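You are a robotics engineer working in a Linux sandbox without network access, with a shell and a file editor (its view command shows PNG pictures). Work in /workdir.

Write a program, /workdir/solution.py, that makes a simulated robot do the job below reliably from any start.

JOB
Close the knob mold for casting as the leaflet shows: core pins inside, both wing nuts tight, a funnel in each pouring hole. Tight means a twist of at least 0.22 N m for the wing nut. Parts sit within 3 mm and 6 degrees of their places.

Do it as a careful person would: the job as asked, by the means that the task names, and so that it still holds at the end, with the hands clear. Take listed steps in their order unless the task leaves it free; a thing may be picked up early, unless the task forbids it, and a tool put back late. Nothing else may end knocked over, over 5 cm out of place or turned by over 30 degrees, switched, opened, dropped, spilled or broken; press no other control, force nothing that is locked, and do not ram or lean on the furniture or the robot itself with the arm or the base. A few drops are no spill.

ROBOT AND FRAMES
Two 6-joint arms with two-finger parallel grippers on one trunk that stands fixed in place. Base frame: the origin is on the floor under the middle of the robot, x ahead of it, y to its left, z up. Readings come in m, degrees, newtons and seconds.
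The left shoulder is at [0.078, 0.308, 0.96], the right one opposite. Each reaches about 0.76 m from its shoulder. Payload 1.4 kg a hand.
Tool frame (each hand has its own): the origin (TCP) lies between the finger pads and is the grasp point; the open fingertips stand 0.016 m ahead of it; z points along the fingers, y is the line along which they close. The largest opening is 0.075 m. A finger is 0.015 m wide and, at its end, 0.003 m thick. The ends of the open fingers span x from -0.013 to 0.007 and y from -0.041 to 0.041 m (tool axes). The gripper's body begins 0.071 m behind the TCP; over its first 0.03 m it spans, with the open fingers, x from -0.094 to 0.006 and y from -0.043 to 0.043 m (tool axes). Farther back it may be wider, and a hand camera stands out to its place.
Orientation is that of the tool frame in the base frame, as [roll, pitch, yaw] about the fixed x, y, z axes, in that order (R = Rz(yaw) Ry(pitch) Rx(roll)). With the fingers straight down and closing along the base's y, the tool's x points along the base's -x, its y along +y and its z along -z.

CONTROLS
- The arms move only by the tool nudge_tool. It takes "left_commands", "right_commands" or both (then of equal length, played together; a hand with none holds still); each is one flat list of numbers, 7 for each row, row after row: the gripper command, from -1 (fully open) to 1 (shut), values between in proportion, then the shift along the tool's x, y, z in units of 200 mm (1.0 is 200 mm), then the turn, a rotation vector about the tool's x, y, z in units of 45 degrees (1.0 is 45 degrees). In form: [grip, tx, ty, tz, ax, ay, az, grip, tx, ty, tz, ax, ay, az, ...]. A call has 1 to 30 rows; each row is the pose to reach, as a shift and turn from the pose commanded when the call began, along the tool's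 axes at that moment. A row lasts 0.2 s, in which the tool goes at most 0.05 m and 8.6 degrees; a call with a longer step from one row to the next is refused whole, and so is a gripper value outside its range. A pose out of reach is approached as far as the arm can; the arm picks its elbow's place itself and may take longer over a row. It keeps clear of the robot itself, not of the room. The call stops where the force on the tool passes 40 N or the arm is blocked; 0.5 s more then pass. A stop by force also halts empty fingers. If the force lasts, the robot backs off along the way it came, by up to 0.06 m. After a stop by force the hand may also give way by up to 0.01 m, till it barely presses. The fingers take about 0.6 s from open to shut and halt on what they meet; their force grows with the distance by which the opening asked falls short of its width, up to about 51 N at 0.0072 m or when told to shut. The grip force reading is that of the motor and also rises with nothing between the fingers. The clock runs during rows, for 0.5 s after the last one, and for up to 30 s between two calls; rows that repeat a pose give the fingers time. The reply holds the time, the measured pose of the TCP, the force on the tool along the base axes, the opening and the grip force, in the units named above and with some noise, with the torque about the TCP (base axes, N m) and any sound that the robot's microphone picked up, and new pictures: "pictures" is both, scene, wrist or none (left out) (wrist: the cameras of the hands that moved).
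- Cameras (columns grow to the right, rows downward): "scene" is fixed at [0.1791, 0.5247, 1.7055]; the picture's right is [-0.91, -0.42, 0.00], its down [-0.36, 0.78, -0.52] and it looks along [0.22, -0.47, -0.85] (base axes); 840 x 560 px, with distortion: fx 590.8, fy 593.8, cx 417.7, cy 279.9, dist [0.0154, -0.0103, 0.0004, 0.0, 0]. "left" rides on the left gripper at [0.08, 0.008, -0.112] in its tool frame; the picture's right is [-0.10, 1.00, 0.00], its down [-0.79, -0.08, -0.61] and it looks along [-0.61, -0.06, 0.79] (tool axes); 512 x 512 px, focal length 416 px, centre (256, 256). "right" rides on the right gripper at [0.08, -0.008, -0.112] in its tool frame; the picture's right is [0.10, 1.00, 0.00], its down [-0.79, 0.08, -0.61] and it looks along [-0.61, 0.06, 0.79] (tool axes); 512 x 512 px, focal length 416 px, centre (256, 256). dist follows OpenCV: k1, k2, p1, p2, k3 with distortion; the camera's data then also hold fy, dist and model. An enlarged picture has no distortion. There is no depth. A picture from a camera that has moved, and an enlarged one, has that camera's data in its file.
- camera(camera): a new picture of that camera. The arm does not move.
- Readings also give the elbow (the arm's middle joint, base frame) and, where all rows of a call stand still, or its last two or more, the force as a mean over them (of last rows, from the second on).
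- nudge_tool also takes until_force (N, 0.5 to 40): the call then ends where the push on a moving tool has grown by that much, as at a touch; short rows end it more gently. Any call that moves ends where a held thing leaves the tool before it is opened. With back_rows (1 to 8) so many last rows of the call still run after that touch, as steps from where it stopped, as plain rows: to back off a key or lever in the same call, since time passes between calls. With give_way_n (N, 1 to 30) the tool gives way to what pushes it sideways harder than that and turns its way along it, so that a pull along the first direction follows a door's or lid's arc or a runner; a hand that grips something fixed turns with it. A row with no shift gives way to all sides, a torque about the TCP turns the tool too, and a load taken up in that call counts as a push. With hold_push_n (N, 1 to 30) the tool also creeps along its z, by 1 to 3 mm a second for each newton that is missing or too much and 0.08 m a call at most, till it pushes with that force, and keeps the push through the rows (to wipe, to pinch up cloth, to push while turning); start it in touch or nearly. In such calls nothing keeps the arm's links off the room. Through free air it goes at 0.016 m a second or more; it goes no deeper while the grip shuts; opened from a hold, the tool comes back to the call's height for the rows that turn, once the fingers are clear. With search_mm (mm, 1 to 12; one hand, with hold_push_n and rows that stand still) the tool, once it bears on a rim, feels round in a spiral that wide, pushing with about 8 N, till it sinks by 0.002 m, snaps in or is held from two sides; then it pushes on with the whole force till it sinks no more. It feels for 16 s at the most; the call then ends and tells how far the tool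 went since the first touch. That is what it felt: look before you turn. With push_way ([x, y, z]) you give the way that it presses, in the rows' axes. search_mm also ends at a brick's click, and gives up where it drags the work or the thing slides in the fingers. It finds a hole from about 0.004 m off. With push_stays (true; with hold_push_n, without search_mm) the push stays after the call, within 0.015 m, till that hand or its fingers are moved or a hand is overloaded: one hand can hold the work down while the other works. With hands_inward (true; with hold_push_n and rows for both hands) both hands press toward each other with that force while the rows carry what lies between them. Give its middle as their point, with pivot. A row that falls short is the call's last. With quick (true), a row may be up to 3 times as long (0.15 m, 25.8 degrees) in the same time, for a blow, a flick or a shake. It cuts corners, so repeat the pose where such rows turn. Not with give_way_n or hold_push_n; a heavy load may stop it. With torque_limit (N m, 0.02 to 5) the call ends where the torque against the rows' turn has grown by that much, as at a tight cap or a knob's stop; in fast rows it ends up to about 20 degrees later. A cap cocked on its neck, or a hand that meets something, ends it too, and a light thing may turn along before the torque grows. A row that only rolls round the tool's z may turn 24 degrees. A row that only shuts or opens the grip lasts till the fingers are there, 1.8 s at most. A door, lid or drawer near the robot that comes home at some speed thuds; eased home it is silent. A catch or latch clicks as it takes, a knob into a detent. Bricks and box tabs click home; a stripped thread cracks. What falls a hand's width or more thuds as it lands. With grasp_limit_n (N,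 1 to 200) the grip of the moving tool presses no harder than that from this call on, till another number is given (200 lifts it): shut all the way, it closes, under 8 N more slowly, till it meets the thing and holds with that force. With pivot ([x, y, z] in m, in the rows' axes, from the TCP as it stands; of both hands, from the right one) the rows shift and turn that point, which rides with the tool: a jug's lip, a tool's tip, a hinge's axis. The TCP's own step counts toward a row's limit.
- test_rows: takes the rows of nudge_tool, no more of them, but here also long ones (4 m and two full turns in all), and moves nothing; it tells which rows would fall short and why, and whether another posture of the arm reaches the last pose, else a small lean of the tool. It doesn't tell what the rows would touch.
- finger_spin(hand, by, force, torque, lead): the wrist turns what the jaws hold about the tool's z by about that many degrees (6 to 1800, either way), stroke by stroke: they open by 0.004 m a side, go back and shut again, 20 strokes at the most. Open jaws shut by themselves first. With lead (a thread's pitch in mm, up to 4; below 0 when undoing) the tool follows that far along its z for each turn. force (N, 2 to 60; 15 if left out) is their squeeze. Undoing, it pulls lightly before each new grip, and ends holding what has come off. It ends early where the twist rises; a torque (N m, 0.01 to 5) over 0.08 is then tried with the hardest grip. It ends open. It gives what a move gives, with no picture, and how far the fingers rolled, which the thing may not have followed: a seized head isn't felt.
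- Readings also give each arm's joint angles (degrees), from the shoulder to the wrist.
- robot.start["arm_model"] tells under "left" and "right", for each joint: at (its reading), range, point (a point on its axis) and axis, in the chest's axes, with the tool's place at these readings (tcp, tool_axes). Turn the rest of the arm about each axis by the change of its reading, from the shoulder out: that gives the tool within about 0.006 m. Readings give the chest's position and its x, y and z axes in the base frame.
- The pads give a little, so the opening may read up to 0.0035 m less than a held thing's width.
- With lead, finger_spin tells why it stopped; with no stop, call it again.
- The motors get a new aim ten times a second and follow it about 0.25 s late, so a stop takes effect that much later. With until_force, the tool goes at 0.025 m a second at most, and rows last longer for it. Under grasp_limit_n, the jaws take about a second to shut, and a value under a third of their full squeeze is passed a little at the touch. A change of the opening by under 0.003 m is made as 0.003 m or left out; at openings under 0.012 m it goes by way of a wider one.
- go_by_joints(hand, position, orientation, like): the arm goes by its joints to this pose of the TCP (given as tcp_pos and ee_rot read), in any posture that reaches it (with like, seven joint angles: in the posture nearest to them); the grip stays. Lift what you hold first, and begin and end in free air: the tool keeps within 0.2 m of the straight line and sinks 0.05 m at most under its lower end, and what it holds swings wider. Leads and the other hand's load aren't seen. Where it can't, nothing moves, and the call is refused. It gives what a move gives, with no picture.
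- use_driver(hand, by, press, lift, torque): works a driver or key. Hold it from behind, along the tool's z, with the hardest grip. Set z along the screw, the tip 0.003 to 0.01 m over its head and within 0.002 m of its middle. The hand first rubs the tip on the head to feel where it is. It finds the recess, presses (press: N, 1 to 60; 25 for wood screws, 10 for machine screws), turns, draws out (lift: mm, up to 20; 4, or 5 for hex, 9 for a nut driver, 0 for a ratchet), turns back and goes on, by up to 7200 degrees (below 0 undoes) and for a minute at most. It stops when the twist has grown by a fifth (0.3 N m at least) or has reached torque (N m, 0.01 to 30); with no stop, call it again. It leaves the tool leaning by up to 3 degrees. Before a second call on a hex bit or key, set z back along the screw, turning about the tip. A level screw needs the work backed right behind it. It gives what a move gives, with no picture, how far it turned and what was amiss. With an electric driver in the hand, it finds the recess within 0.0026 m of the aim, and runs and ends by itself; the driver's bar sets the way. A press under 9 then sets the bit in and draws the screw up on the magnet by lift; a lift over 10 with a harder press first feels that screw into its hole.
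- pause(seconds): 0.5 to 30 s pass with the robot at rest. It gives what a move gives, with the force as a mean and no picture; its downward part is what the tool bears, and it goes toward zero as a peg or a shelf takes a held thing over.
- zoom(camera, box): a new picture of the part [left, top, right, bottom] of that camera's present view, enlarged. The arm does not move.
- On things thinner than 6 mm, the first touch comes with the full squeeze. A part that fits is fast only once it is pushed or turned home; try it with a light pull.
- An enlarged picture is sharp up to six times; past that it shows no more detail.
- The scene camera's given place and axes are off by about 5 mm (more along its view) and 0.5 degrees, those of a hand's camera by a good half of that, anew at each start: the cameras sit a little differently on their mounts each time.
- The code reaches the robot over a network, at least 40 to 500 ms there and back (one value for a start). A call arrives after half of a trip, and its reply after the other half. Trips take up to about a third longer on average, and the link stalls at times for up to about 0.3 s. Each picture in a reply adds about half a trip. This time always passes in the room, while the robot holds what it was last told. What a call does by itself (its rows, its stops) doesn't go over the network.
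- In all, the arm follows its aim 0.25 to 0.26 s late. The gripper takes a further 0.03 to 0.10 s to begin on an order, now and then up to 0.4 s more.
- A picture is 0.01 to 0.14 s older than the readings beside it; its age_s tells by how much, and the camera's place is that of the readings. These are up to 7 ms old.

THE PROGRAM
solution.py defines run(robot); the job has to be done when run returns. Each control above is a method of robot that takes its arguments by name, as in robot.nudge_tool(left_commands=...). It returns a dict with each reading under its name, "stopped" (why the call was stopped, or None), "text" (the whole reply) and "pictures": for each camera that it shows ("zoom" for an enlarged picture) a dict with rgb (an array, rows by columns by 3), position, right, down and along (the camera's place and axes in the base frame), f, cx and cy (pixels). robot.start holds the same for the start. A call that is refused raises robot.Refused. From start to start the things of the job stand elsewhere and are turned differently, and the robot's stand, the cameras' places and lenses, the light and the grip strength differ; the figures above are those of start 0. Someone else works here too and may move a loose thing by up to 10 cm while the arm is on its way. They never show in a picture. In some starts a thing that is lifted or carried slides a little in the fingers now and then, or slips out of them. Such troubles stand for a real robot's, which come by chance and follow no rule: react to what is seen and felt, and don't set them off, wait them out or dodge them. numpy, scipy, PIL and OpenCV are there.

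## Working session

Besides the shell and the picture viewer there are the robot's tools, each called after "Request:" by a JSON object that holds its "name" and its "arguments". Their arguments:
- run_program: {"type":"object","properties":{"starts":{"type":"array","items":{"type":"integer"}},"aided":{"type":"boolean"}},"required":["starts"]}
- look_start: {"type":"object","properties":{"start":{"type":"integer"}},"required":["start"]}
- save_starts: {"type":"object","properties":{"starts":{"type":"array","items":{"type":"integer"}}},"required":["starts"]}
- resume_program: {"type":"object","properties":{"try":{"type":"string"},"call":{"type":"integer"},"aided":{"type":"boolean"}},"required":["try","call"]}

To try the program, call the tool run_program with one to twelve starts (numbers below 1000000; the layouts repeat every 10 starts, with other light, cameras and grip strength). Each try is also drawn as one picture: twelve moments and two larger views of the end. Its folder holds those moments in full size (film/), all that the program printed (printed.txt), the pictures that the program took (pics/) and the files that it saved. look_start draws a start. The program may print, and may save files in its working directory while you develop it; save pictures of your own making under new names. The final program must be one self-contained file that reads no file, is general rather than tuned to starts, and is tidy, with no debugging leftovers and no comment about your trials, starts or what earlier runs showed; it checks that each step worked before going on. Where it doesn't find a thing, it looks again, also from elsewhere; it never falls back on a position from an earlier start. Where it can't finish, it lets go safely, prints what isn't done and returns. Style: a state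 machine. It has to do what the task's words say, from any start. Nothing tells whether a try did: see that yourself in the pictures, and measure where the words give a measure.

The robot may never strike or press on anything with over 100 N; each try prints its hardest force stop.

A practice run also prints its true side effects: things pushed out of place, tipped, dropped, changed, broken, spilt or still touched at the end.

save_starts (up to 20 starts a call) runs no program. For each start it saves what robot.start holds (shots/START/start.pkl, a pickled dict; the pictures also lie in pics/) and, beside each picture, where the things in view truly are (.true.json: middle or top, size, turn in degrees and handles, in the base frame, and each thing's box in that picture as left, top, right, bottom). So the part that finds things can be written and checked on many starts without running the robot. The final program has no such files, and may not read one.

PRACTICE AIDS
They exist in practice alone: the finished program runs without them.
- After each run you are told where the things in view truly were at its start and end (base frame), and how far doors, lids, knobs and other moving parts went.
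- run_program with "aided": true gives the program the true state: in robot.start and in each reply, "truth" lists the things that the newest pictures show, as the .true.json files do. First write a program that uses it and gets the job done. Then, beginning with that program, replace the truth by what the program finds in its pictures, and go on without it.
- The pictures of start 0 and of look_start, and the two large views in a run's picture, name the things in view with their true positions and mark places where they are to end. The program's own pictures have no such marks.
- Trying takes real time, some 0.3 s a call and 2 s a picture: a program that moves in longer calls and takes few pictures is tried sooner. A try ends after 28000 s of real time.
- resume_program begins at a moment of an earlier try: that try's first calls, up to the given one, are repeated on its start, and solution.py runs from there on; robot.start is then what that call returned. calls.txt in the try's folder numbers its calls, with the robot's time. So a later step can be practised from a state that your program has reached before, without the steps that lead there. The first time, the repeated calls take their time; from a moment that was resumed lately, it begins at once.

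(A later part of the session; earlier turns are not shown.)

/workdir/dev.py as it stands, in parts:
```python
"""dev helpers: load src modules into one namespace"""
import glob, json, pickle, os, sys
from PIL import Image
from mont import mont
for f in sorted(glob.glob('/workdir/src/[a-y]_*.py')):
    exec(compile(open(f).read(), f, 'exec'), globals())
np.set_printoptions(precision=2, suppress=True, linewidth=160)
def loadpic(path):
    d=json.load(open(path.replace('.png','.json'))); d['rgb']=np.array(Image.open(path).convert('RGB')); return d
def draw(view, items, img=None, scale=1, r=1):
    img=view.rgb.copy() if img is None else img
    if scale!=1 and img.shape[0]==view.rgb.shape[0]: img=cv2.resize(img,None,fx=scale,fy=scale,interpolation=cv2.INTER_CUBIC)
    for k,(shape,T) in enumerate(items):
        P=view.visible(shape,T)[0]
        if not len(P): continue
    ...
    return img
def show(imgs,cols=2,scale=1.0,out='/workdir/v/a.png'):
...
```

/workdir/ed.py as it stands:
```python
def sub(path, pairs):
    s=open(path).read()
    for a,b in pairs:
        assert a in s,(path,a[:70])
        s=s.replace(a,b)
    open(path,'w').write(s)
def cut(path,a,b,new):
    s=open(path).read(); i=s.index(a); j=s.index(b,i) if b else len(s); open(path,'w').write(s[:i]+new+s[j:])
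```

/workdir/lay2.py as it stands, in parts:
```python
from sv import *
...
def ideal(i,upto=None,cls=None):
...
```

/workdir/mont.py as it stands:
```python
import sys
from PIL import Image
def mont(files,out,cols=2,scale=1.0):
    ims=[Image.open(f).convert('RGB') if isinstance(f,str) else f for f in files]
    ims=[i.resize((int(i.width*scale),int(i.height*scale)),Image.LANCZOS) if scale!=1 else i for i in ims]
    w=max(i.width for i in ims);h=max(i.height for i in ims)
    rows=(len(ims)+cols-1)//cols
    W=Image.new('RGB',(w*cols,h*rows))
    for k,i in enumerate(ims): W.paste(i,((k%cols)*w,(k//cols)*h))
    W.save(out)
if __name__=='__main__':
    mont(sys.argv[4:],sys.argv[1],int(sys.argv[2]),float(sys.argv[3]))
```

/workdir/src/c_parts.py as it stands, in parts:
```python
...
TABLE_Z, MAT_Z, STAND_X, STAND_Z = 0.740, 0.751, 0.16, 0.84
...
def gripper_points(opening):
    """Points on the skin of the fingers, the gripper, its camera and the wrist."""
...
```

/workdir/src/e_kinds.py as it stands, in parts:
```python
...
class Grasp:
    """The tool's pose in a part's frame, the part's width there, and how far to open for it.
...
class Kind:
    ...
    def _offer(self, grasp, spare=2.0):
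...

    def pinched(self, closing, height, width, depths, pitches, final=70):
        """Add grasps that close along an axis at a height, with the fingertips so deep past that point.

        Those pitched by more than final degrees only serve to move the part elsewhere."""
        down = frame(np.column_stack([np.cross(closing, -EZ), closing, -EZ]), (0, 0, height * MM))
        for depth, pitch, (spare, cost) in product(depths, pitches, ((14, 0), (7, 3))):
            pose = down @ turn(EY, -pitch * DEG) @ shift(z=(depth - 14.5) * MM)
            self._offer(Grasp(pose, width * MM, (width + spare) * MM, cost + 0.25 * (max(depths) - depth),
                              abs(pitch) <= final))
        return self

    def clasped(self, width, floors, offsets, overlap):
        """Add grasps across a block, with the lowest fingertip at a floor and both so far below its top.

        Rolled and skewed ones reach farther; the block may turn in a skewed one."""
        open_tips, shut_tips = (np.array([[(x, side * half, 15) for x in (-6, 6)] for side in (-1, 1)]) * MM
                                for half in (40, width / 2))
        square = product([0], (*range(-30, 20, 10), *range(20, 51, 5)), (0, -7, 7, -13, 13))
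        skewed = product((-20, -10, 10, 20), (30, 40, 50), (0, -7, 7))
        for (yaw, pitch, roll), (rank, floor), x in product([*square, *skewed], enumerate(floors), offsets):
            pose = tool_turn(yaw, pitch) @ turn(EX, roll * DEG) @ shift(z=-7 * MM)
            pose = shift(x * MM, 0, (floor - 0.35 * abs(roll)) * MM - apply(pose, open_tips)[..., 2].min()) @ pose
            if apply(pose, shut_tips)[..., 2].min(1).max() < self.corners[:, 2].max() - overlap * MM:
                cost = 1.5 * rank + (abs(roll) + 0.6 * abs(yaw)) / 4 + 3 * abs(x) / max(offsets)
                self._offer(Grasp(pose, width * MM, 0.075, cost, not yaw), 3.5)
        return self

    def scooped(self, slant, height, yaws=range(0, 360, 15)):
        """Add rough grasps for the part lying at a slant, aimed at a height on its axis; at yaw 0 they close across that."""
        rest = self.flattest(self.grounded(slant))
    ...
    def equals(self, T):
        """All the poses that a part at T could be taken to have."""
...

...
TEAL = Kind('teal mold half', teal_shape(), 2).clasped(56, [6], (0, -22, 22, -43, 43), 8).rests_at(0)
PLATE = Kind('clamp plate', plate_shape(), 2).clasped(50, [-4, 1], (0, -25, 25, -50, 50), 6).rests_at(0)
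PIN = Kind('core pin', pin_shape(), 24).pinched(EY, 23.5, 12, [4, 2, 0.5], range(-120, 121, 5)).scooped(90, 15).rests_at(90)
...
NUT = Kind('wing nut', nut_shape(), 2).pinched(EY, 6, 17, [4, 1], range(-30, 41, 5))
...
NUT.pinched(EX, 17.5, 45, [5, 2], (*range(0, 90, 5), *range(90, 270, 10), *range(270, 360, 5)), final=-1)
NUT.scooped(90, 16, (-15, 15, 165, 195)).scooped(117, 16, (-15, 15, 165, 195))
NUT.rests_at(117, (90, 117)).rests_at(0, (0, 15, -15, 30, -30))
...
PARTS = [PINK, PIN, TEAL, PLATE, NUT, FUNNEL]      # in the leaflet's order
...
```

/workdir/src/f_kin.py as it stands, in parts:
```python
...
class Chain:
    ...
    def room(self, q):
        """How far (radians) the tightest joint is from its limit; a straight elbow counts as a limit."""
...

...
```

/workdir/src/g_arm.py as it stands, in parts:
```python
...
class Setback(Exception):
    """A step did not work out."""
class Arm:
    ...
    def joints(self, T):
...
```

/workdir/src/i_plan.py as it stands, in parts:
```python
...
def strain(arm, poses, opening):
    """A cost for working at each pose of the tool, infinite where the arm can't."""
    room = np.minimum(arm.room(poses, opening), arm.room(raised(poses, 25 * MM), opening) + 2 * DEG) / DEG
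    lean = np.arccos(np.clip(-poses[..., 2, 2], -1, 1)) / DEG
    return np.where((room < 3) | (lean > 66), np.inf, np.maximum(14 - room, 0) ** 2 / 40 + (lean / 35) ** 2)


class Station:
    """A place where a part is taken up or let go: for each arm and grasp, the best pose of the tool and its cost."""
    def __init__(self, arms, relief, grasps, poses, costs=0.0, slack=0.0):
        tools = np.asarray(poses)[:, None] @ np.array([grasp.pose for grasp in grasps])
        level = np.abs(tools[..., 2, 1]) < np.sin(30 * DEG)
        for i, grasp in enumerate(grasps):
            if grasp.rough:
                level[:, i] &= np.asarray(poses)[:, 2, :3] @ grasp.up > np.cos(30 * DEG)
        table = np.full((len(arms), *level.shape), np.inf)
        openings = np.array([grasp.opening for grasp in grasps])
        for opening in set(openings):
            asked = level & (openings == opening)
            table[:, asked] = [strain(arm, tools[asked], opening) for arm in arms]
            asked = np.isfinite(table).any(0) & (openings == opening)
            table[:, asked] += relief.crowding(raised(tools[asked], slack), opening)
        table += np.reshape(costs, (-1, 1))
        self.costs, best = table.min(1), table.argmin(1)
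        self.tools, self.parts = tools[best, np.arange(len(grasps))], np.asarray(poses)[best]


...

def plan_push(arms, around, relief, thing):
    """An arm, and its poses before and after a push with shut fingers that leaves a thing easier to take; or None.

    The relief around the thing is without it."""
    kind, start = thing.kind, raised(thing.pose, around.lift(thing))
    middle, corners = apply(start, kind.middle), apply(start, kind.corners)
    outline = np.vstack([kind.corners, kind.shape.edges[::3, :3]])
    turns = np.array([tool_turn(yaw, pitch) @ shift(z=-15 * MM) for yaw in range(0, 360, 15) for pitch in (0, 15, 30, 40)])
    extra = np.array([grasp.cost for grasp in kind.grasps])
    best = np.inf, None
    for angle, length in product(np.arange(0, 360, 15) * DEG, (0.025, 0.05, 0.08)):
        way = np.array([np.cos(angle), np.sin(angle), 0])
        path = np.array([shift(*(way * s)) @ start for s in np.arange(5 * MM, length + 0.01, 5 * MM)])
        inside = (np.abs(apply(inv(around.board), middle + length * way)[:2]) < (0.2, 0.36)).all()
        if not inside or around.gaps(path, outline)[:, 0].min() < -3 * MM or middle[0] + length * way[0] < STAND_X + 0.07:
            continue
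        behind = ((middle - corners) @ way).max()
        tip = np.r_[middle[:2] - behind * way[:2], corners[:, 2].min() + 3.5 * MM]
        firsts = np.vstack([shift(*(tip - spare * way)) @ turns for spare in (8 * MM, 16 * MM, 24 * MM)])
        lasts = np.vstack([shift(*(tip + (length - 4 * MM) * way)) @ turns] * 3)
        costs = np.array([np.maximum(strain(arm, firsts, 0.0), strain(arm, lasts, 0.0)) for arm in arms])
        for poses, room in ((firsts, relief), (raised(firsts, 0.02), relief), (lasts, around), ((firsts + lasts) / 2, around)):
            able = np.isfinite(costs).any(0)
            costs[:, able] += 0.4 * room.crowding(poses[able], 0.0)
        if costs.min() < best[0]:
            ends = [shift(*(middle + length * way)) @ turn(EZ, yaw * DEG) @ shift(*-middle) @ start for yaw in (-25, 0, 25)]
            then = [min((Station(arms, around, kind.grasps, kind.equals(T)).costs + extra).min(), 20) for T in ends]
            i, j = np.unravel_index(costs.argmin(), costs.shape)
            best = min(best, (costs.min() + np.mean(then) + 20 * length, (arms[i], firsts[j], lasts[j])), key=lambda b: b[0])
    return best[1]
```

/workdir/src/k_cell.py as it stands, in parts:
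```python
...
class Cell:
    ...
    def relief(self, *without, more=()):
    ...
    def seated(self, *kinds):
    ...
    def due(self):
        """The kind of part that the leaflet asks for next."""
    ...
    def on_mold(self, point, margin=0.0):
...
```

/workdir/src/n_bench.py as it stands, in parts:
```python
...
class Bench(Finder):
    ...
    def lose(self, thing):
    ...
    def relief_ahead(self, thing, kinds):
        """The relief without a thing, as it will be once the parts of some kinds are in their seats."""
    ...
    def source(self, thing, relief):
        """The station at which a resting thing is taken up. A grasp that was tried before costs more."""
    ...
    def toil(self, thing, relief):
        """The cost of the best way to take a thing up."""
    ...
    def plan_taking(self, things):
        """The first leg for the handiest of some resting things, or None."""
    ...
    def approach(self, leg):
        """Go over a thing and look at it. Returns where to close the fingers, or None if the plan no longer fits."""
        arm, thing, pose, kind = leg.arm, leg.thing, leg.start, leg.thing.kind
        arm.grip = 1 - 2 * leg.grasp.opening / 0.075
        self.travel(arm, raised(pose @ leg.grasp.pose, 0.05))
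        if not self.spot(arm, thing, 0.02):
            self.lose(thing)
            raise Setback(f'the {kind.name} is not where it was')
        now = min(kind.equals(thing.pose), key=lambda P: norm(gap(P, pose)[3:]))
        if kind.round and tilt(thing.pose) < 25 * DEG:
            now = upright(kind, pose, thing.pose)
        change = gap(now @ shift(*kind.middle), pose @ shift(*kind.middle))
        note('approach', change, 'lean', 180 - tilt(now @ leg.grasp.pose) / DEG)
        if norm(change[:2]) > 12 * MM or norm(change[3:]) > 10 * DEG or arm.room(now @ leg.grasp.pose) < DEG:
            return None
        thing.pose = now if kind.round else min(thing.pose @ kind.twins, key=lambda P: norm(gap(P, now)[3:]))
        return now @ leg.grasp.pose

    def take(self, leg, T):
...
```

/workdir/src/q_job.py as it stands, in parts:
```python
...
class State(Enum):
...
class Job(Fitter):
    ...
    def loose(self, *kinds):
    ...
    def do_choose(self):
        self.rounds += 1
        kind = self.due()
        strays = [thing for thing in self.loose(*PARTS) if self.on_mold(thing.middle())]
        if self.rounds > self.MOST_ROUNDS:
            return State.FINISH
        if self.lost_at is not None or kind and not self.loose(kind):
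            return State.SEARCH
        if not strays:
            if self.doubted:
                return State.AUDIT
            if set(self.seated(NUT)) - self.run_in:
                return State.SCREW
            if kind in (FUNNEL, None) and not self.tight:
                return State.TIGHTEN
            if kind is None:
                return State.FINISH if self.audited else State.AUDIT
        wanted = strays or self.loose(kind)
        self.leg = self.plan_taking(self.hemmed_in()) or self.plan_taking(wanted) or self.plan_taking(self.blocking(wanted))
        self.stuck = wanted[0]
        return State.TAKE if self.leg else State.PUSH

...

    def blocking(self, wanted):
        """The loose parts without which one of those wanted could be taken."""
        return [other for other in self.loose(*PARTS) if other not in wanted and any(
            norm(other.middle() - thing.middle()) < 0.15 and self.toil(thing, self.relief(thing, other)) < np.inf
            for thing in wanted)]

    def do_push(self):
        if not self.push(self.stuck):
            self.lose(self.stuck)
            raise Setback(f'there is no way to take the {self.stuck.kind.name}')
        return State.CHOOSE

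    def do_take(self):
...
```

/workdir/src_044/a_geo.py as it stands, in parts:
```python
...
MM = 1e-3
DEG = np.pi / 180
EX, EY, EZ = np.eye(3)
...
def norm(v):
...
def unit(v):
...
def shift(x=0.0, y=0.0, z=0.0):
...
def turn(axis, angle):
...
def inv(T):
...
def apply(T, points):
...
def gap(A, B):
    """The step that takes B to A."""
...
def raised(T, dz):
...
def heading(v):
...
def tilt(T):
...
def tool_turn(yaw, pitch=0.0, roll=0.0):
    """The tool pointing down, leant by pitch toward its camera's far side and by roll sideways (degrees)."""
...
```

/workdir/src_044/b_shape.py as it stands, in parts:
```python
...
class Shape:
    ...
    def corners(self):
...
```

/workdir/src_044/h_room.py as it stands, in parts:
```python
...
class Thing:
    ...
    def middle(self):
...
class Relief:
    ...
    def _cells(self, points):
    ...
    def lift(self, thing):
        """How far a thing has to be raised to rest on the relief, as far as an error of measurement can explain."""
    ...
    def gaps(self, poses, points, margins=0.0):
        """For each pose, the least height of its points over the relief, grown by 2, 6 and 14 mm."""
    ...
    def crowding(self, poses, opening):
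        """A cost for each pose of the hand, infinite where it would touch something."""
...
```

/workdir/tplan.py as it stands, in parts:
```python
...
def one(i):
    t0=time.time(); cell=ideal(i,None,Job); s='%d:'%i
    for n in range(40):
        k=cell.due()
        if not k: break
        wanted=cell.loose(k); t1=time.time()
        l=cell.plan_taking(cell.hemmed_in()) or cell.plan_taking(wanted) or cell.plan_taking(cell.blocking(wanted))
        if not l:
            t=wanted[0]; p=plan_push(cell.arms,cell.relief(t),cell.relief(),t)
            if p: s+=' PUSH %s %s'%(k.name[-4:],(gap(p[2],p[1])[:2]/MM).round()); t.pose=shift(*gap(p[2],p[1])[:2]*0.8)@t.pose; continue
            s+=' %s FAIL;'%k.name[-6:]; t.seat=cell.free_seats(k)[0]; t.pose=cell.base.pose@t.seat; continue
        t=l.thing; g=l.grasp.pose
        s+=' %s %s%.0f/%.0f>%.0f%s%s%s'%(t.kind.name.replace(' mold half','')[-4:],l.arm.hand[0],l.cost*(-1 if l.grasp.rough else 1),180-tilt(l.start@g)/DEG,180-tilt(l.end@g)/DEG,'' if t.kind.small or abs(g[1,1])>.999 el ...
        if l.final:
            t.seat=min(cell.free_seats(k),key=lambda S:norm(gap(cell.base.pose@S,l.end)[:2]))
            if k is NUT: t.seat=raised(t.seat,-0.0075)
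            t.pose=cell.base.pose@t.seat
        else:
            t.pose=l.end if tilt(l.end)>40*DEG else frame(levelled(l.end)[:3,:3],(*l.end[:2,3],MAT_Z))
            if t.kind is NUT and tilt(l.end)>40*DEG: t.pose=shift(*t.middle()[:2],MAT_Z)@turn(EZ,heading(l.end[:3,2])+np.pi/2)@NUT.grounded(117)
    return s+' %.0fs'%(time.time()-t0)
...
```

```bash
cd /workdir && sed -i 's/^import glob, json, pickle, os, sys/import glob, json, pickle, os, sys, time/' dev.py && OMP_NUM_THREADS=1 timeout 570 python3 tplan.py
```

```text
0: pink l1/25>25;  pin l1/10>10;  pin l3/40>40; teal l4/36>36(y-4r6); late r7/37>37(y7r-11);  nut l9/30>30[22s]  nut l0/5>5;  nut l12/40>35[21s]  nut r1/20>20; nnel r1/30>30; nnel r3/40>40; 53s
1: pink l1/25>25;  pin l1/10>10;  pin l2/35>35; teal r18/50>50(y-20r0) teal l1/30>30; late r7/37>37(y7r-11);  nut l9/30>30[22s]  nut l0/5>5;  nut r11/30>30[21s]  nut r1/20>20; nnel r1/30>30; nnel r3/40>40; 56s
2: pink l0/10>10;  pin l1/0>0;  pin l1/10>10; teal l7/46>46(y-9r9); late r8/42>42(y8r-10);  nut l9/30>30[21s]  nut l0/0>0;  nut l11/30>30[19s]  nut l2/25>25; nnel l0/5>5; nnel r3/40>40; 49s
3: pink l0/0>0;  pin l1/0>0;  pin l1/0>0; teal l0/0>0; late r1/25>25;  nut l9/30>30[20s]  nut l0/0>0; PUSH  nut [  0. -62.]  nut r9/40>25[19s]  nut l0/0>0; nnel r1/20>20; nnel r8/5>65; 53s
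4:  nut r10/35>25[23s] pink l0/10>10;  pin l1/0>0;  pin l1/0>0; teal l5/28>28(y-5r12); late r2/21>21(y2r-7);  nut r0/5>5; nnel l10/35>35[19s] PUSH  nut [-23.  39.]  nut l10/5>55[18s]  nut l0/0>0; nnel r0/10>10; nnel l2/35>35; 91s
5: pink l1/25>25;  pin l1/10>10;  pin l2/25>25; teal l1/30>30; late r7/37>37(y7r-11); nnel l10/35>35[22s] ng nut FAIL; PUSH  nut [-37.   0.]  nut l12/29>50[18s]  nut l0/5>5; nnel r1/30>30; nnel l2/35>35; 90s
6: pink l0/0>0;  pin l1/0>0;  pin l1/0>0; teal l0/0>0; late l2/35>35;  nut l9/25>35[21s]  nut l0/0>0;  nut l10/11>40[20s]  nut l0/0>0; nnel l0/10>10; nnel l1/25>25; 51s
7: pink l0/10>10;  pin l1/0>0;  pin l1/0>0; teal l0/0>0; late r1/10>10;  nut r9/30>30[20s]  nut r0/0>0;  nut r9/30>30[20s]  nut l1/0>0; nnel r0/0>0; nnel l0/5>5; 51s
8: pink l0/0>0;  pin l1/0>0;  pin l12/20>20  pin l4/40>50; teal l0/0>0; late l1/20>20;  nut r9/20>40[21s]  nut l0/0>0; nnel l10/35>35[25s] nnel l10/40>30[24s] PUSH  nut [-23.  39.]  nut r9/25>35[21s]  nut l0/0>0; nnel l2/35>35; nnel l2/35>35; 130s
9: pink l4/20>20;  pin l1/0>0;  pin r1/5>5; teal l1/10>10; late r0/10>10;  nut r21/15>45[21s]  nut l0/0>0; nnel l10/35>35[23s] PUSH  nut [-19.  32.]  nut r10/15>45[20s]  nut r0/0>0; nnel l2/35>35; nnel r3/25>45; 99s
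```

```bash
cd /workdir && python3 - <<'E'
from ed import *
cut('src/e_kinds.py',"        square = product([0]","        return self\n\n    def scooped",'''        square = product([0], range(-30, 21, 10), (0, -6, 6, -12, 12))
        skewed = product((0, -8, 8, -16, 16, -23, 23), (27, 35, 42, 49), (0, -6, 6, -12, 12))
        for (yaw, pitch, roll), (rank, floor), x in product([*square, *skewed], enumerate(floors), offsets):
            pose = turn(EZ, yaw * DEG) @ turn(EX, roll * DEG) @ tool_turn(0, pitch) @ shift(z=-7 * MM)
            pose = shift(x * MM, 0, (floor - 0.35 * abs(roll)) * MM - apply(pose, open_tips)[..., 2].min()) @ pose
            deep = apply(pose, shut_tips)[..., 2].min(1).max() < self.corners[:, 2].max() - overlap * MM
            if deep and yaw * roll >= 0 and (roll or abs(yaw) < 20):
                cost = 1.5 * rank + (abs(roll) + 0.7 * abs(yaw)) / 4 + 3 * abs(x) / max(offsets)
                self._offer(Grasp(pose, width * MM, 0.075, cost, abs(yaw) < 10), 3.5)
''')
sub('src/e_kinds.py',[("(0, -25, 25, -50, 50), 6)","(0, -25, 25, -50, 50), 7)")])
E
python3 - <<'E'
from dev import *
for k in PARTS: print(k.name,len(k.grasps),sum(g.final for g in k.grasps),sum(g.rough for g in k.grasps))
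for y,r in ((16,6),(16,-6),(0,6),(16,0)): print(y,r,apply(turn(EZ,y*DEG)@turn(EX,r*DEG)@tool_turn(0,42),(-.044,0,-.17))/MM)
E
cat plot.py | head -20
```

```text
pink mold half 482 370 0
core pin 453 165 168
teal mold half 450 370 0
clamp plate 464 310 0
wing nut 370 60 56
funnel 266 58 168
16 6 [-73.43 -37.99 154.92]
16 -6 [-82.4   -6.69 154.92]
0 6 [-81.05 -16.28 154.92]
16 0 [-77.91 -22.34 155.78]
import cv2, numpy as np
def plot(series,w=560,h=360,title=''):
    im=np.full((h,w,3),255,np.uint8)
    X=np.concatenate([np.asarray(s[0],float) for s in series]);Y=np.concatenate([np.asarray(s[1],float) for s in series])
    x0,x1,y0,y1=X.min(),X.max()+1e-9,Y.min(),Y.max()+1e-9
    f=lambda x,y:(int(45+(x-x0)/(x1-x0)*(w-55)),int(h-22-(y-y0)/(y1-y0)*(h-42)))
    for t in np.linspace(0,1,5):
        y=y0+t*(y1-y0);x=x0+t*(x1-x0)
        cv2.line(im,f(x0,y),f(x1,y),(225,225,225));cv2.line(im,f(x,y0),f(x,y1),(225,225,225))
        cv2.putText(im,'%.3g'%y,(0,f(x0,y)[1]),0,0.4,(0,0,0));cv2.putText(im,'%.3g'%x,(f(x,y0)[0]-22,h-6),0,0.4,(0,0,0))
    for k,(x,y) in enumerate(series):
        c=[(220,0,0),(0,150,0),(0,0,220),(200,150,0),(180,0,180),(0,160,160)][k%6]
        P=[f(a,b) for a,b in zip(x,y)]
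        for a,b in zip(P,P[1:]): cv2.line(im,a,b,c,1,cv2.LINE_AA)
        for a in P: cv2.circle(im,a,2,c,-1)
    cv2.putText(im,title,(60,14),0,0.5,(0,0,0)); return im
```

```bash
cd /workdir && cat > t.py <<'E'
from lay2 import *
ims=[]
for i in (3,4,5,8,9):
    cell=ideal(i,NUT,Job); rel=cell.relief()
    img=cv2.applyColorMap(np.uint8(np.clip((rel.height-0.738)/0.07,0,1)*255),cv2.COLORMAP_VIRIDIS)[...,::-1]
    for t in cell.loose(NUT):
        r=cell.relief(t); s=cell.source(t,r); fin=np.isfinite(s.costs).any(0)
        print(i,(apply(inv(cell.board.pose),t.middle())/MM).round(),'yaw %.0f tilt %.0f'%(heading(t.pose[:3,0])/DEG,tilt(t.pose)/DEG),'toil %.1f'%cell.toil(t,r),'n',fin.sum(),'widths',set(round(g.width/MM) for g,f in zip(NUT.grasps,fin) if f))
        if cell.toil(t,r)>6:
            a,b=rel._cells(t.middle()[None]); c=img[a[0]-55:a[0]+55,b[0]-55:b[0]+55][::-1,::-1]; c=cv2.resize(c,None,fx=3,fy=3,interpolation=cv2.INTER_NEAREST); cv2.putText(c,str(i),(5,20),0,.7,(255,255,255)); ims.append(c)
show(ims,4)
E
python3 t.py
```

```text
3 [-112.   69.    8.] yaw -154 tilt 90 toil 0.2 n 64 widths {45, 46}
3 [175. -16.   0.] yaw -59 tilt 0 toil inf n 0 widths set()
4 [-141.   13.    8.] yaw 87 tilt 90 toil 0.0 n 50 widths {45, 46}
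4 [ 85. -32.   8.] yaw -40 tilt 90 toil inf n 0 widths set()
5 [113. -58.   8.] yaw 28 tilt 90 toil inf n 0 widths set()
5 [-170.   -6.    0.] yaw -24 tilt 109 toil 0.8 n 22 widths {45, 46}
8 [ -49. -183.    8.] yaw 61 tilt 90 toil 0.0 n 123 widths {45, 46}
8 [  34. -235.    8.] yaw -9 tilt 90 toil 5.0 n 9 widths {45, 46}
9 [   2. -157.    8.] yaw -98 tilt 90 toil 1.5 n 32 widths {45, 46}
9 [-94. -27.   8.] yaw 31 tilt 90 toil 3.7 n 51 widths {45, 46}
```

View /workdir/v/a.png

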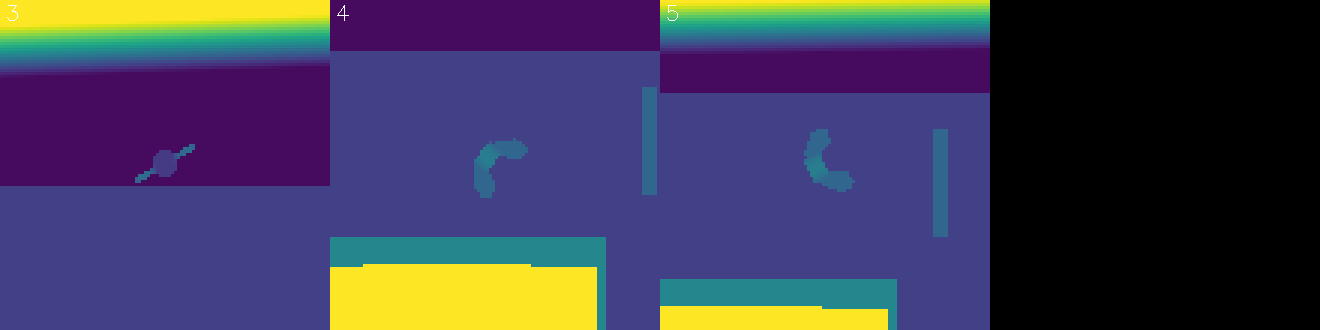

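```bash
cd /workdir && cat > t.py <<'E'
from lay2 import *
import cProfile,pstats
cell=ideal(9,NUT,Job)
for t in cell.loose(NUT):
    r=cell.relief(t); s=cell.source(t,r)
    for a in (0,1): print([(j,round(c,1),round(180-tilt(s.tools[a,j])/DEG)) for j,c in enumerate(s.costs[a]) if c<inf] if (inf:=np.inf) else 0)
    pr=cProfile.Profile(); pr.enable(); l=cell.plan_taking([t]); pr.disable()
    print(l and (l.cost,NUT.grasps.index(l.grasp),tilt(l.end)/DEG))
pstats.Stats(pr).sort_stats('tottime').print_stats(8)
E
OMP_NUM_THREADS=1 python3 t.py | sed 's/np.float64//g' | cut -c1-700
```

```text
[(324, (2.2), 30), (325, (1.7), 35), (326, (2.0), 40), (327, (2.4), 45)]
[(166, (4.0), 20), (167, (4.0), 20), (168, (3.8), 10), (169, (0.8), 10), (170, (3.7), 0), (171, (0.7), 0), (172, (3.7), 5), (173, (0.7), 5), (174, (3.8), 10), (175, (3.8), 10), (276, (0.8), 10), (277, (0.8), 10), (278, (3.7), 0), (279, (0.7), 0), (280, (3.7), 5), (281, (0.7), 5), (283, (3.8), 10), (285, (3.9), 15), (314, (0.5), 20), (315, (0.7), 0), (322, (3.7), 0), (323, (1.0), 20), (324, (1.4), 30), (325, (1.7), 35), (326, (2.0), 40), (327, (2.4), 45), (344, (3.8), 9), (351, (0.1), 9), (352, (0.0), 8), (353, (0.1), 11), (354, (0.2), 15), (355, (0.3), 20)]
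(20.773492029883233, 285, 29.99999999999999)
[(141, (4.4), 30), (142, (5.0), 40), (143, (5.0), 40), (248, (4.4), 30), (249, (4.4), 30), (250, (5.0), 40), (251, (2.0), 40), (331, (4.4), 30), (332, (4.7), 35), (333, (5.0), 40), (334, (5.4), 45), (338, (1.4), 30), (339, (1.7), 35), (340, (2.0), 40), (341, (2.4), 45), (356, (3.8), 9)]
[(164, (4.4), 30), (165, (4.4), 30), (166, (4.0), 20), (167, (1.0), 20), (168, (3.8), 10), (169, (0.8), 10), (170, (3.7), 0), (171, (3.7), 0), (172, (3.7), 5), (173, (3.7), 5), (175, (3.8), 10), (270, (5.9), 40), (271, (2.9), 40), (272, (4.4), 30), (273, (1.4), 30), (274, (4.0), 20), (275, (1.0), 20), (276, (3.8), 10), (277, (0.8), 10), (278, (3.7), 0), (279, (3.7), 0), (280, (3.7), 5), (281, (3.7), 5), (283, (3.8), 10), (314, (4.0), 20), (315, (3.7), 0), (321, (1.0), 20), (322, (0.7), 0), (338, (1.4), 30), (339, (1.7), 35), (340, (2.1), 40), (341, (3.1), 45), (344, (3.8), 9), (345, (3.7), 8), (346, (3.8), 11), (347, (3.9), 15), (348, (4.0), 20), (351, (0.8), 9), (352, (3.7), 8)]
None
         3349260 function calls in 22.103 seconds

   Ordered by: internal time
   List reduced from 200 to 8 due to restriction <8>

   ncalls  tottime  percall  cumtime  percall filename:lineno(function)
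     5800    3.275    0.001    3.572    0.001 /workdir/src/f_kin.py:37(links)
     5800    2.000    0.000    4.054    0.001 /workdir/src/f_kin.py:69(clearance)
   139540    1.885    0.000    1.885    0.000 {method 'reduce' of 'numpy.ufunc' objects}
     2901    1.707    0.001    4.241    0.001 /workdir/src/h_room.py:73(gaps)
     5800    1.481    0.000    4.576    0.001 /workdir/src/f_kin.py:46(solve)
     5800    1.255    0.000    5.242    0.001 /workdir/src/f_kin.py:81(headroom)
     7194    1.075    0.000    1.075    0.000 {method 'take' of 'numpy.ndarray' objects}
     7437    0.732    0.000    1.007    0.000 /workdir/src/h_room.py:44(<genexpr>)
```

```bash
cd /workdir && python3 - <<'E'
from ed import *
sub('src/e_kinds.py',[("NUT.scooped(90, 16,","NUT.pinched(EX, 14, 45, [3, 1], (*range(70, 131, 5), *range(-130, -69, 5)), final=-1)\nNUT.scooped(90, 16,")])
sub('src/i_plan.py',[
("level = np.abs(tools[..., 2, 1]) < np.sin(30 * DEG)","level = (np.abs(tools[..., 2, 1]) < np.sin(30 * DEG)) & (tools[..., 2, 2] < -np.cos(66 * DEG))"),
("return np.where((room < 3) | (lean > 66), np.inf,","return np.where(room < 3, np.inf,"),
("room = np.minimum(arm.room(poses, opening), arm.room(raised(poses, 25 * MM), opening) + 2 * DEG) / DEG",
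 "room = np.minimum(arm.room(poses, opening), arm.chain.room(arm.joints(raised(poses, 25 * MM))) + 2 * DEG) / DEG"),
])
sub('src/n_bench.py',[
("""        return now @ leg.grasp.pose
""","""        T = now @ leg.grasp.pose
        spare = apply(T, gripper_points(leg.grasp.opening))[:, 2].min() - apply(now, kind.corners)[:, 2].min()
        return raised(T, -2 * MM) if kind.small and spare < 3.5 * MM else T     # best felt by touching down
""")])
sub('src/q_job.py',[("and self.toil(thing, self.relief(thing, other)) < np.inf","\n            and self.toil(thing, self.relief(thing, other)) < self.toil(thing, self.relief(thing))")])
E
OMP_NUM_THREADS=1 timeout 570 python3 tplan.py
```

```text
0: pink l1/27>27;  pin l1/10>10;  pin l3/40>40; teal l4/42>42(y-8r0); late r12/49>49(y8r-6);  nut l9/30>30[15s]  nut l0/5>5;  nut l12/40>35[15s]  nut r1/20>20; nnel r1/30>30; nnel r3/40>40; 39s
1: pink l1/27>27;  pin l1/10>10;  pin l2/35>35; teal r21/49>49(y-16r0) teal l1/27>27; late r12/49>49(y8r-6);  nut l9/30>30[16s]  nut l0/5>5;  nut r11/30>30[15s]  nut r1/20>20; nnel r1/30>30; nnel r3/40>40; 42s
2: pink l0/10>10;  pin l1/0>0;  pin l1/10>10; teal l8/43>43(y-8r12); PUSH late [ 21. -21.] nnel r10/35>35 PUSH late [12. 43.] PUSH late [-12.  43.] PUSH late [  0. 100.] PUSH late [18. 68.] PUSH late [ 21. -21.]  plate FAIL;  nut l9/30>30[15s]  nut l0/0>0;  nut l11/30>30[15s]  nut l2/25>25; nnel l0/5>5; nnel l3/50>20; 65s
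3: pink l0/0>0;  pin l1/0>0;  pin l1/0>0; teal l0/0>0; late r1/27>27;  nut l9/30>30[16s]  nut l0/0>0; PUSH  nut [  0. -62.]  nut r9/40>25[15s]  nut l0/0>0; nnel r1/20>20; nnel r8/5>65; 40s
4:  nut r10/35>25[17s] pink l0/10>10;  pin l1/0>0;  pin l1/0>0; teal l6/29>29(y-8r12); late r2/21>21(y0r-6);  nut r0/5>5;  nut r18/15>12[14s]  nut l11/47>40[14s]  nut l0/0>0; nnel l0/0>0; nnel r0/10>10; 51s
5: pink l1/27>27;  pin l1/10>10;  pin l2/25>25; teal l1/27>27; late r12/49>49(y8r-6);  nut l11/29>50[16s]  nut l0/5>5; ng nut FAIL; nnel l1/20>20; nnel r2/35>35; 26s
6: pink l0/0>0;  pin l1/0>0;  pin l1/0>0; teal l0/0>0; late l2/35>35;  nut l9/25>35[17s]  nut l0/0>0;  nut l10/11>40[16s]  nut l0/0>0; nnel l0/10>10; nnel l1/25>25; 40s
7: pink l0/10>10;  pin l1/0>0;  pin l1/0>0; teal l0/0>0; late r1/10>10;  nut r9/30>30[16s]  nut r0/0>0;  nut r9/30>30[15s]  nut l1/0>0; nnel r0/0>0; nnel l0/5>5; 39s
8: pink l0/0>0;  pin l1/0>0;  pin l12/20>20  pin l4/40>50; teal l0/0>0; late l1/20>20;  nut r9/20>40[16s]  nut l0/0>0;  nut r-23/8>30[16s]  nut l11/42>45[15s]  nut l0/0>0; nnel l1/25>25; nnel l3/40>40; 58s
9: pink l4/20>20;  pin l1/0>0;  pin r1/5>5; teal l1/10>10; late r0/10>10;  nut r17/20>40[16s]  nut l0/0>0;  nut r21/40>13[15s]  nut r11/42>45[15s]  nut l0/5>5; nnel r0/0>0; nnel r3/25>45; 54s
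```

```bash
cd /workdir && python3 - <<'E'
from ed import *
cut('src/e_kinds.py',"    def clasped(","    def scooped",'''    def clasped(self, width, floors, offsets, overlap):
        """Add grasps across a block, with the lowest fingertip at a floor and both so far below its top.

        Rolled and skewed ones reach farther; the block may turn in a skewed one."""
        square = product([0], range(-30, 21, 10), (0, -6, 6, -12, 12))
        skewed = product((0, -8, 8, -16, 16), (27, 35, 42, 49), (0, -6, 6, -12, 12))
        for (yaw, pitch, roll), (rank, floor), x in product([*square, *skewed], enumerate(floors), offsets):
            opening = min(width + (13 + 0.5 * abs(yaw) if roll else 20), 75)
            open_tips, shut_tips = (np.array([[(u, side * half, 15) for u in (-6, 6)] for side in (-1, 1)]) * MM
                                    for half in (opening / 2 + 3, width / 2))
            pose = turn(EZ, yaw * DEG) @ turn(EX, roll * DEG) @ tool_turn(0, pitch) @ shift(z=-7 * MM)
            pose = shift(x * MM, 0, (floor - 0.42 * abs(roll)) * MM - apply(pose, open_tips)[..., 2].min()) @ pose
            if yaw * roll >= 0 and apply(pose, shut_tips)[..., 2].min(1).max() < self.corners[:, 2].max() - overlap * MM:
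                cost = 1.5 * rank + (abs(roll) + 0.7 * abs(yaw)) / 4 + 3 * abs(x) / max(offsets)
                self._offer(Grasp(pose, width * MM, opening * MM, cost, abs(yaw) < 10), 3.5)
        return self

''')
sub('src/e_kinds.py',[("(0, -25, 25, -50, 50), 7)","(0, -25, 25, -50, 50), 6.3)")])
sub('src/n_bench.py',[("""        spare = apply(T, gripper_points(leg.grasp.opening))[:, 2].min() - apply(now, kind.corners)[:, 2].min()
        return raised(T, -2 * MM) if kind.small and spare < 3.5 * MM else T     # best felt by touching down
""","""        relief = self.relief(thing)
        spare = relief.gaps(raised(T, relief.lift(thing))[None], gripper_points(leg.grasp.opening))[0, 0]
        return raised(T, -2.5 * MM) if spare < 3 * MM else T        # a grasp this low is surest with the tips touching down
""")])
cut('src/i_plan.py',"def plan_push",None,'''def plan_push(arms, around, relief, thing):
    """An arm, and its poses before and after a push with shut fingers that leaves a thing easier to take; or None.

    The relief around the thing is without it."""
    kind, start = thing.kind, raised(thing.pose, around.lift(thing))
    middle, corners = apply(start, kind.middle), apply(start, kind.corners)
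    outline = np.vstack([kind.corners, kind.shape.edges[::3, :3]])
    extra = np.array([grasp.cost for grasp in kind.grasps])

    def prospect(step):
        ends = [shift(*(middle + step)) @ turn(EZ, yaw * DEG) @ shift(*-middle) @ start for yaw in (-20, 0, 20)]
        far = min(norm((middle + step - arm.chain.foot)[:2]) for arm in arms)
        return np.mean([min((Station(arms, around, kind.grasps, kind.equals(T)).costs + extra).min(), 30 + 200 * abs(far - 0.39))
                        for T in ends])

    def stances(arm, spot):
        axis = np.cross(unit((middle - arm.chain.foot) * (1, 1, 0)), EZ)
        return np.array([shift(*spot) @ shift(z=lean / 12 * MM) @ turn(axis, lean * DEG) @ tool_turn(yaw) @ shift(z=-15 * MM)
                         for lean in range(0, 49, 8) for yaw in range(0, 360, 15)])

    best = np.inf, None
    for angle, length in product(np.arange(0, 360, 15) * DEG, (0.025, 0.05, 0.08)):
        way = np.array([np.cos(angle), np.sin(angle), 0])
        path = np.array([shift(*(way * s)) @ start for s in np.arange(5 * MM, length + 0.01, 5 * MM)])
        end = middle + length * way
        inside = (np.abs(apply(inv(around.board), end)[:2]) < (0.2, 0.36)).all() and end[0] > STAND_X + 0.07
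        if not inside or around.gaps(path, outline)[:, 0].min() < -3 * MM:
            continue
        touch = np.r_[middle[:2] - ((middle - corners) @ way).max() * way[:2], corners[:, 2].min() + 2.5 * MM]
        ways = []
        for arm, spare in product(arms, (8 * MM, 15 * MM, 24 * MM)):
            firsts, lasts = stances(arm, touch - spare * way), stances(arm, touch + (length - spare + 4 * MM) * way)
            costs = np.maximum(strain(arm, firsts, 0.0), strain(arm, lasts, 0.0))
            for poses, room in ((firsts, relief), (raised(firsts, 0.02), relief), ((firsts + lasts) / 2, around), (lasts, around)):
                costs[costs < np.inf] += 0.3 * room.crowding(poses[costs < np.inf], 0.0)
            ways.append((costs.min() + 50 * spare, (arm, firsts[costs.argmin()], lasts[costs.argmin()])))
        cost, push = min(ways, key=lambda option: option[0])
        if cost < best[0]:
            best = min(best, (cost + 20 * length + prospect(length * way), push), key=lambda option: option[0])
    return best[1]
''')
cut('src/q_job.py',"        wanted = strays or","    def blocking",'''        wanted = strays or self.hemmed_in() or self.loose(kind)
        self.leg = self.plan_taking(wanted) or self.plan_taking(self.blocking(wanted))
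        self.stuck = wanted[0]
        return State.TAKE if self.leg else State.PUSH

    def hemmed_in(self):
        """A part, if there is one, that is better moved now, since the mold will stand in the way when its turn comes."""
        for thing in self.loose(*PARTS[PARTS.index(self.due()) + 1:]) if not self.seated(TEAL) else ():
            if thing not in self.cleared:
                later = self.toil(thing, self.relief_ahead(thing, PARTS[:PARTS.index(thing.kind) + thing.kind.small]))
                if thing.kind.small and later > 4.5 and later >= self.toil(thing, self.relief(thing)) + 2:
                    return [thing]
                self.cleared.add(thing)
        return []

''')
sub('src/q_job.py',[("""        if not self.push(self.stuck):
            self.lose(self.stuck)
            raise Setback(f'there is no way to take the {self.stuck.kind.name}')
        return State.CHOOSE
""","""        thing = self.stuck
        if not self.push(thing):
            self.cleared.add(thing)
            if thing.kind is self.due() or self.on_mold(thing.middle()):
                self.lose(thing)
                raise Setback(f'there is no way to take the {thing.kind.name}')
        return State.CHOOSE
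""")])
sub('tplan.py',[("wanted=cell.loose(k);","wanted=cell.hemmed_in() or cell.loose(k);"),("cell.plan_taking(cell.hemmed_in()) or ",""),
("s+=' PUSH %s %s'%(k.name[-4:],(gap(p[2],p[1])[:2]/MM).round())","s+=' PUSH %s %s/%.0f[%.0fs]'%(t.kind.name[-4:],(gap(p[2],p[1])[:2]/MM).round(),180-tilt(p[1])/DEG,time.time()-t1)"),
("            s+=' %s FAIL;'","            if t.kind is not k: cell.cleared.add(t); s+=' nostage'; continue\n            s+=' %s FAIL;'")])
E
OMP_NUM_THREADS=1 timeout 570 python3 tplan.py
```

```text
0: pink l1/27>27;  pin l1/10>10;  pin l3/40>40; teal l4/42>42(y-8r0); late r12/49>49(y8r-6);  nut l9/30>30[16s]  nut l0/5>5;  nut l12/40>35[15s]  nut r1/20>20; nnel r1/30>30; nnel r3/40>40; 39s
1: pink l1/27>27;  pin l1/10>10;  pin l2/35>35; teal r21/49>49(y-16r0) teal l1/27>27; late r12/49>49(y8r-6);  nut l9/30>30[16s]  nut l0/5>5;  nut r11/30>30[14s]  nut r1/20>20; nnel r1/30>30; nnel r3/40>40; 43s
2: pink l0/10>10;  pin l1/0>0;  pin l1/10>10; teal l8/43>43(y-8r12); late r30/49>49(y16r0) late l5/35>35;  nut l9/25>35[14s]  nut l0/0>0;  nut l11/30>30[14s]  nut l2/25>25; nnel l0/5>5; nnel r3/40>40; 36s
3: PUSH  nut [  0. -54.]/24[16s] pink l0/0>0;  pin l1/0>0;  pin l1/0>0; teal l0/0>0; late r1/27>27;  nut l9/30>30[15s]  nut l0/0>0;  nut r9/40>25[14s]  nut l0/0>0; nnel r1/20>20; nnel r8/5>65; 51s
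4:  nut r10/35>25[14s] pink l0/10>10;  pin l1/0>0;  pin l1/0>0; teal l6/29>29(y-8r12); late r2/21>21(y0r-6);  nut r0/5>5;  nut r18/15>12[14s]  nut l11/47>40[14s]  nut l0/0>0; nnel l0/0>0; nnel r0/10>10; 48s
5: PUSH  nut [-38.  38.]/32[24s] PUSH  nut [ 0. 84.]/40[32s]  nut l23/40>13[14s] pink l1/27>27;  pin l1/10>10;  pin l2/25>25; teal l1/27>27; late r12/49>49(y8r-6);  nut l11/29>50[15s]  nut l0/5>5;  nut l13/42>45[14s]  nut r1/20>20; nnel l1/20>20; nnel r2/35>35; 108s
6: pink l0/0>0;  pin l1/0>0;  pin l1/0>0; teal l0/0>0; late l2/35>35;  nut l9/25>35[16s]  nut l0/0>0;  nut l10/11>40[15s]  nut l0/0>0; nnel l0/10>10; nnel l1/25>25; 38s
7: pink l0/10>10;  pin l1/0>0;  pin l1/0>0; teal l0/0>0; late r1/10>10;  nut r9/30>30[15s]  nut r0/0>0;  nut r9/30>30[14s]  nut l1/0>0; nnel r0/0>0; nnel l0/5>5; 35s
8: pink l0/0>0;  pin l1/0>0;  pin l12/20>20  pin l4/40>50; teal l0/0>0; late l1/20>20;  nut r9/20>40[15s]  nut l0/0>0;  nut r-23/8>30[14s]  nut l11/42>45[14s]  nut l0/0>0; nnel l1/25>25; nnel l3/40>40; 52s
9: pink l4/20>20;  pin l1/0>0;  pin r1/5>5; teal l1/10>10; late r0/10>10;  nut r17/20>40[15s]  nut l0/0>0;  nut r21/40>13[14s]  nut r11/42>45[14s]  nut l0/5>5; nnel r0/0>0; nnel r3/25>45; 49s
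```

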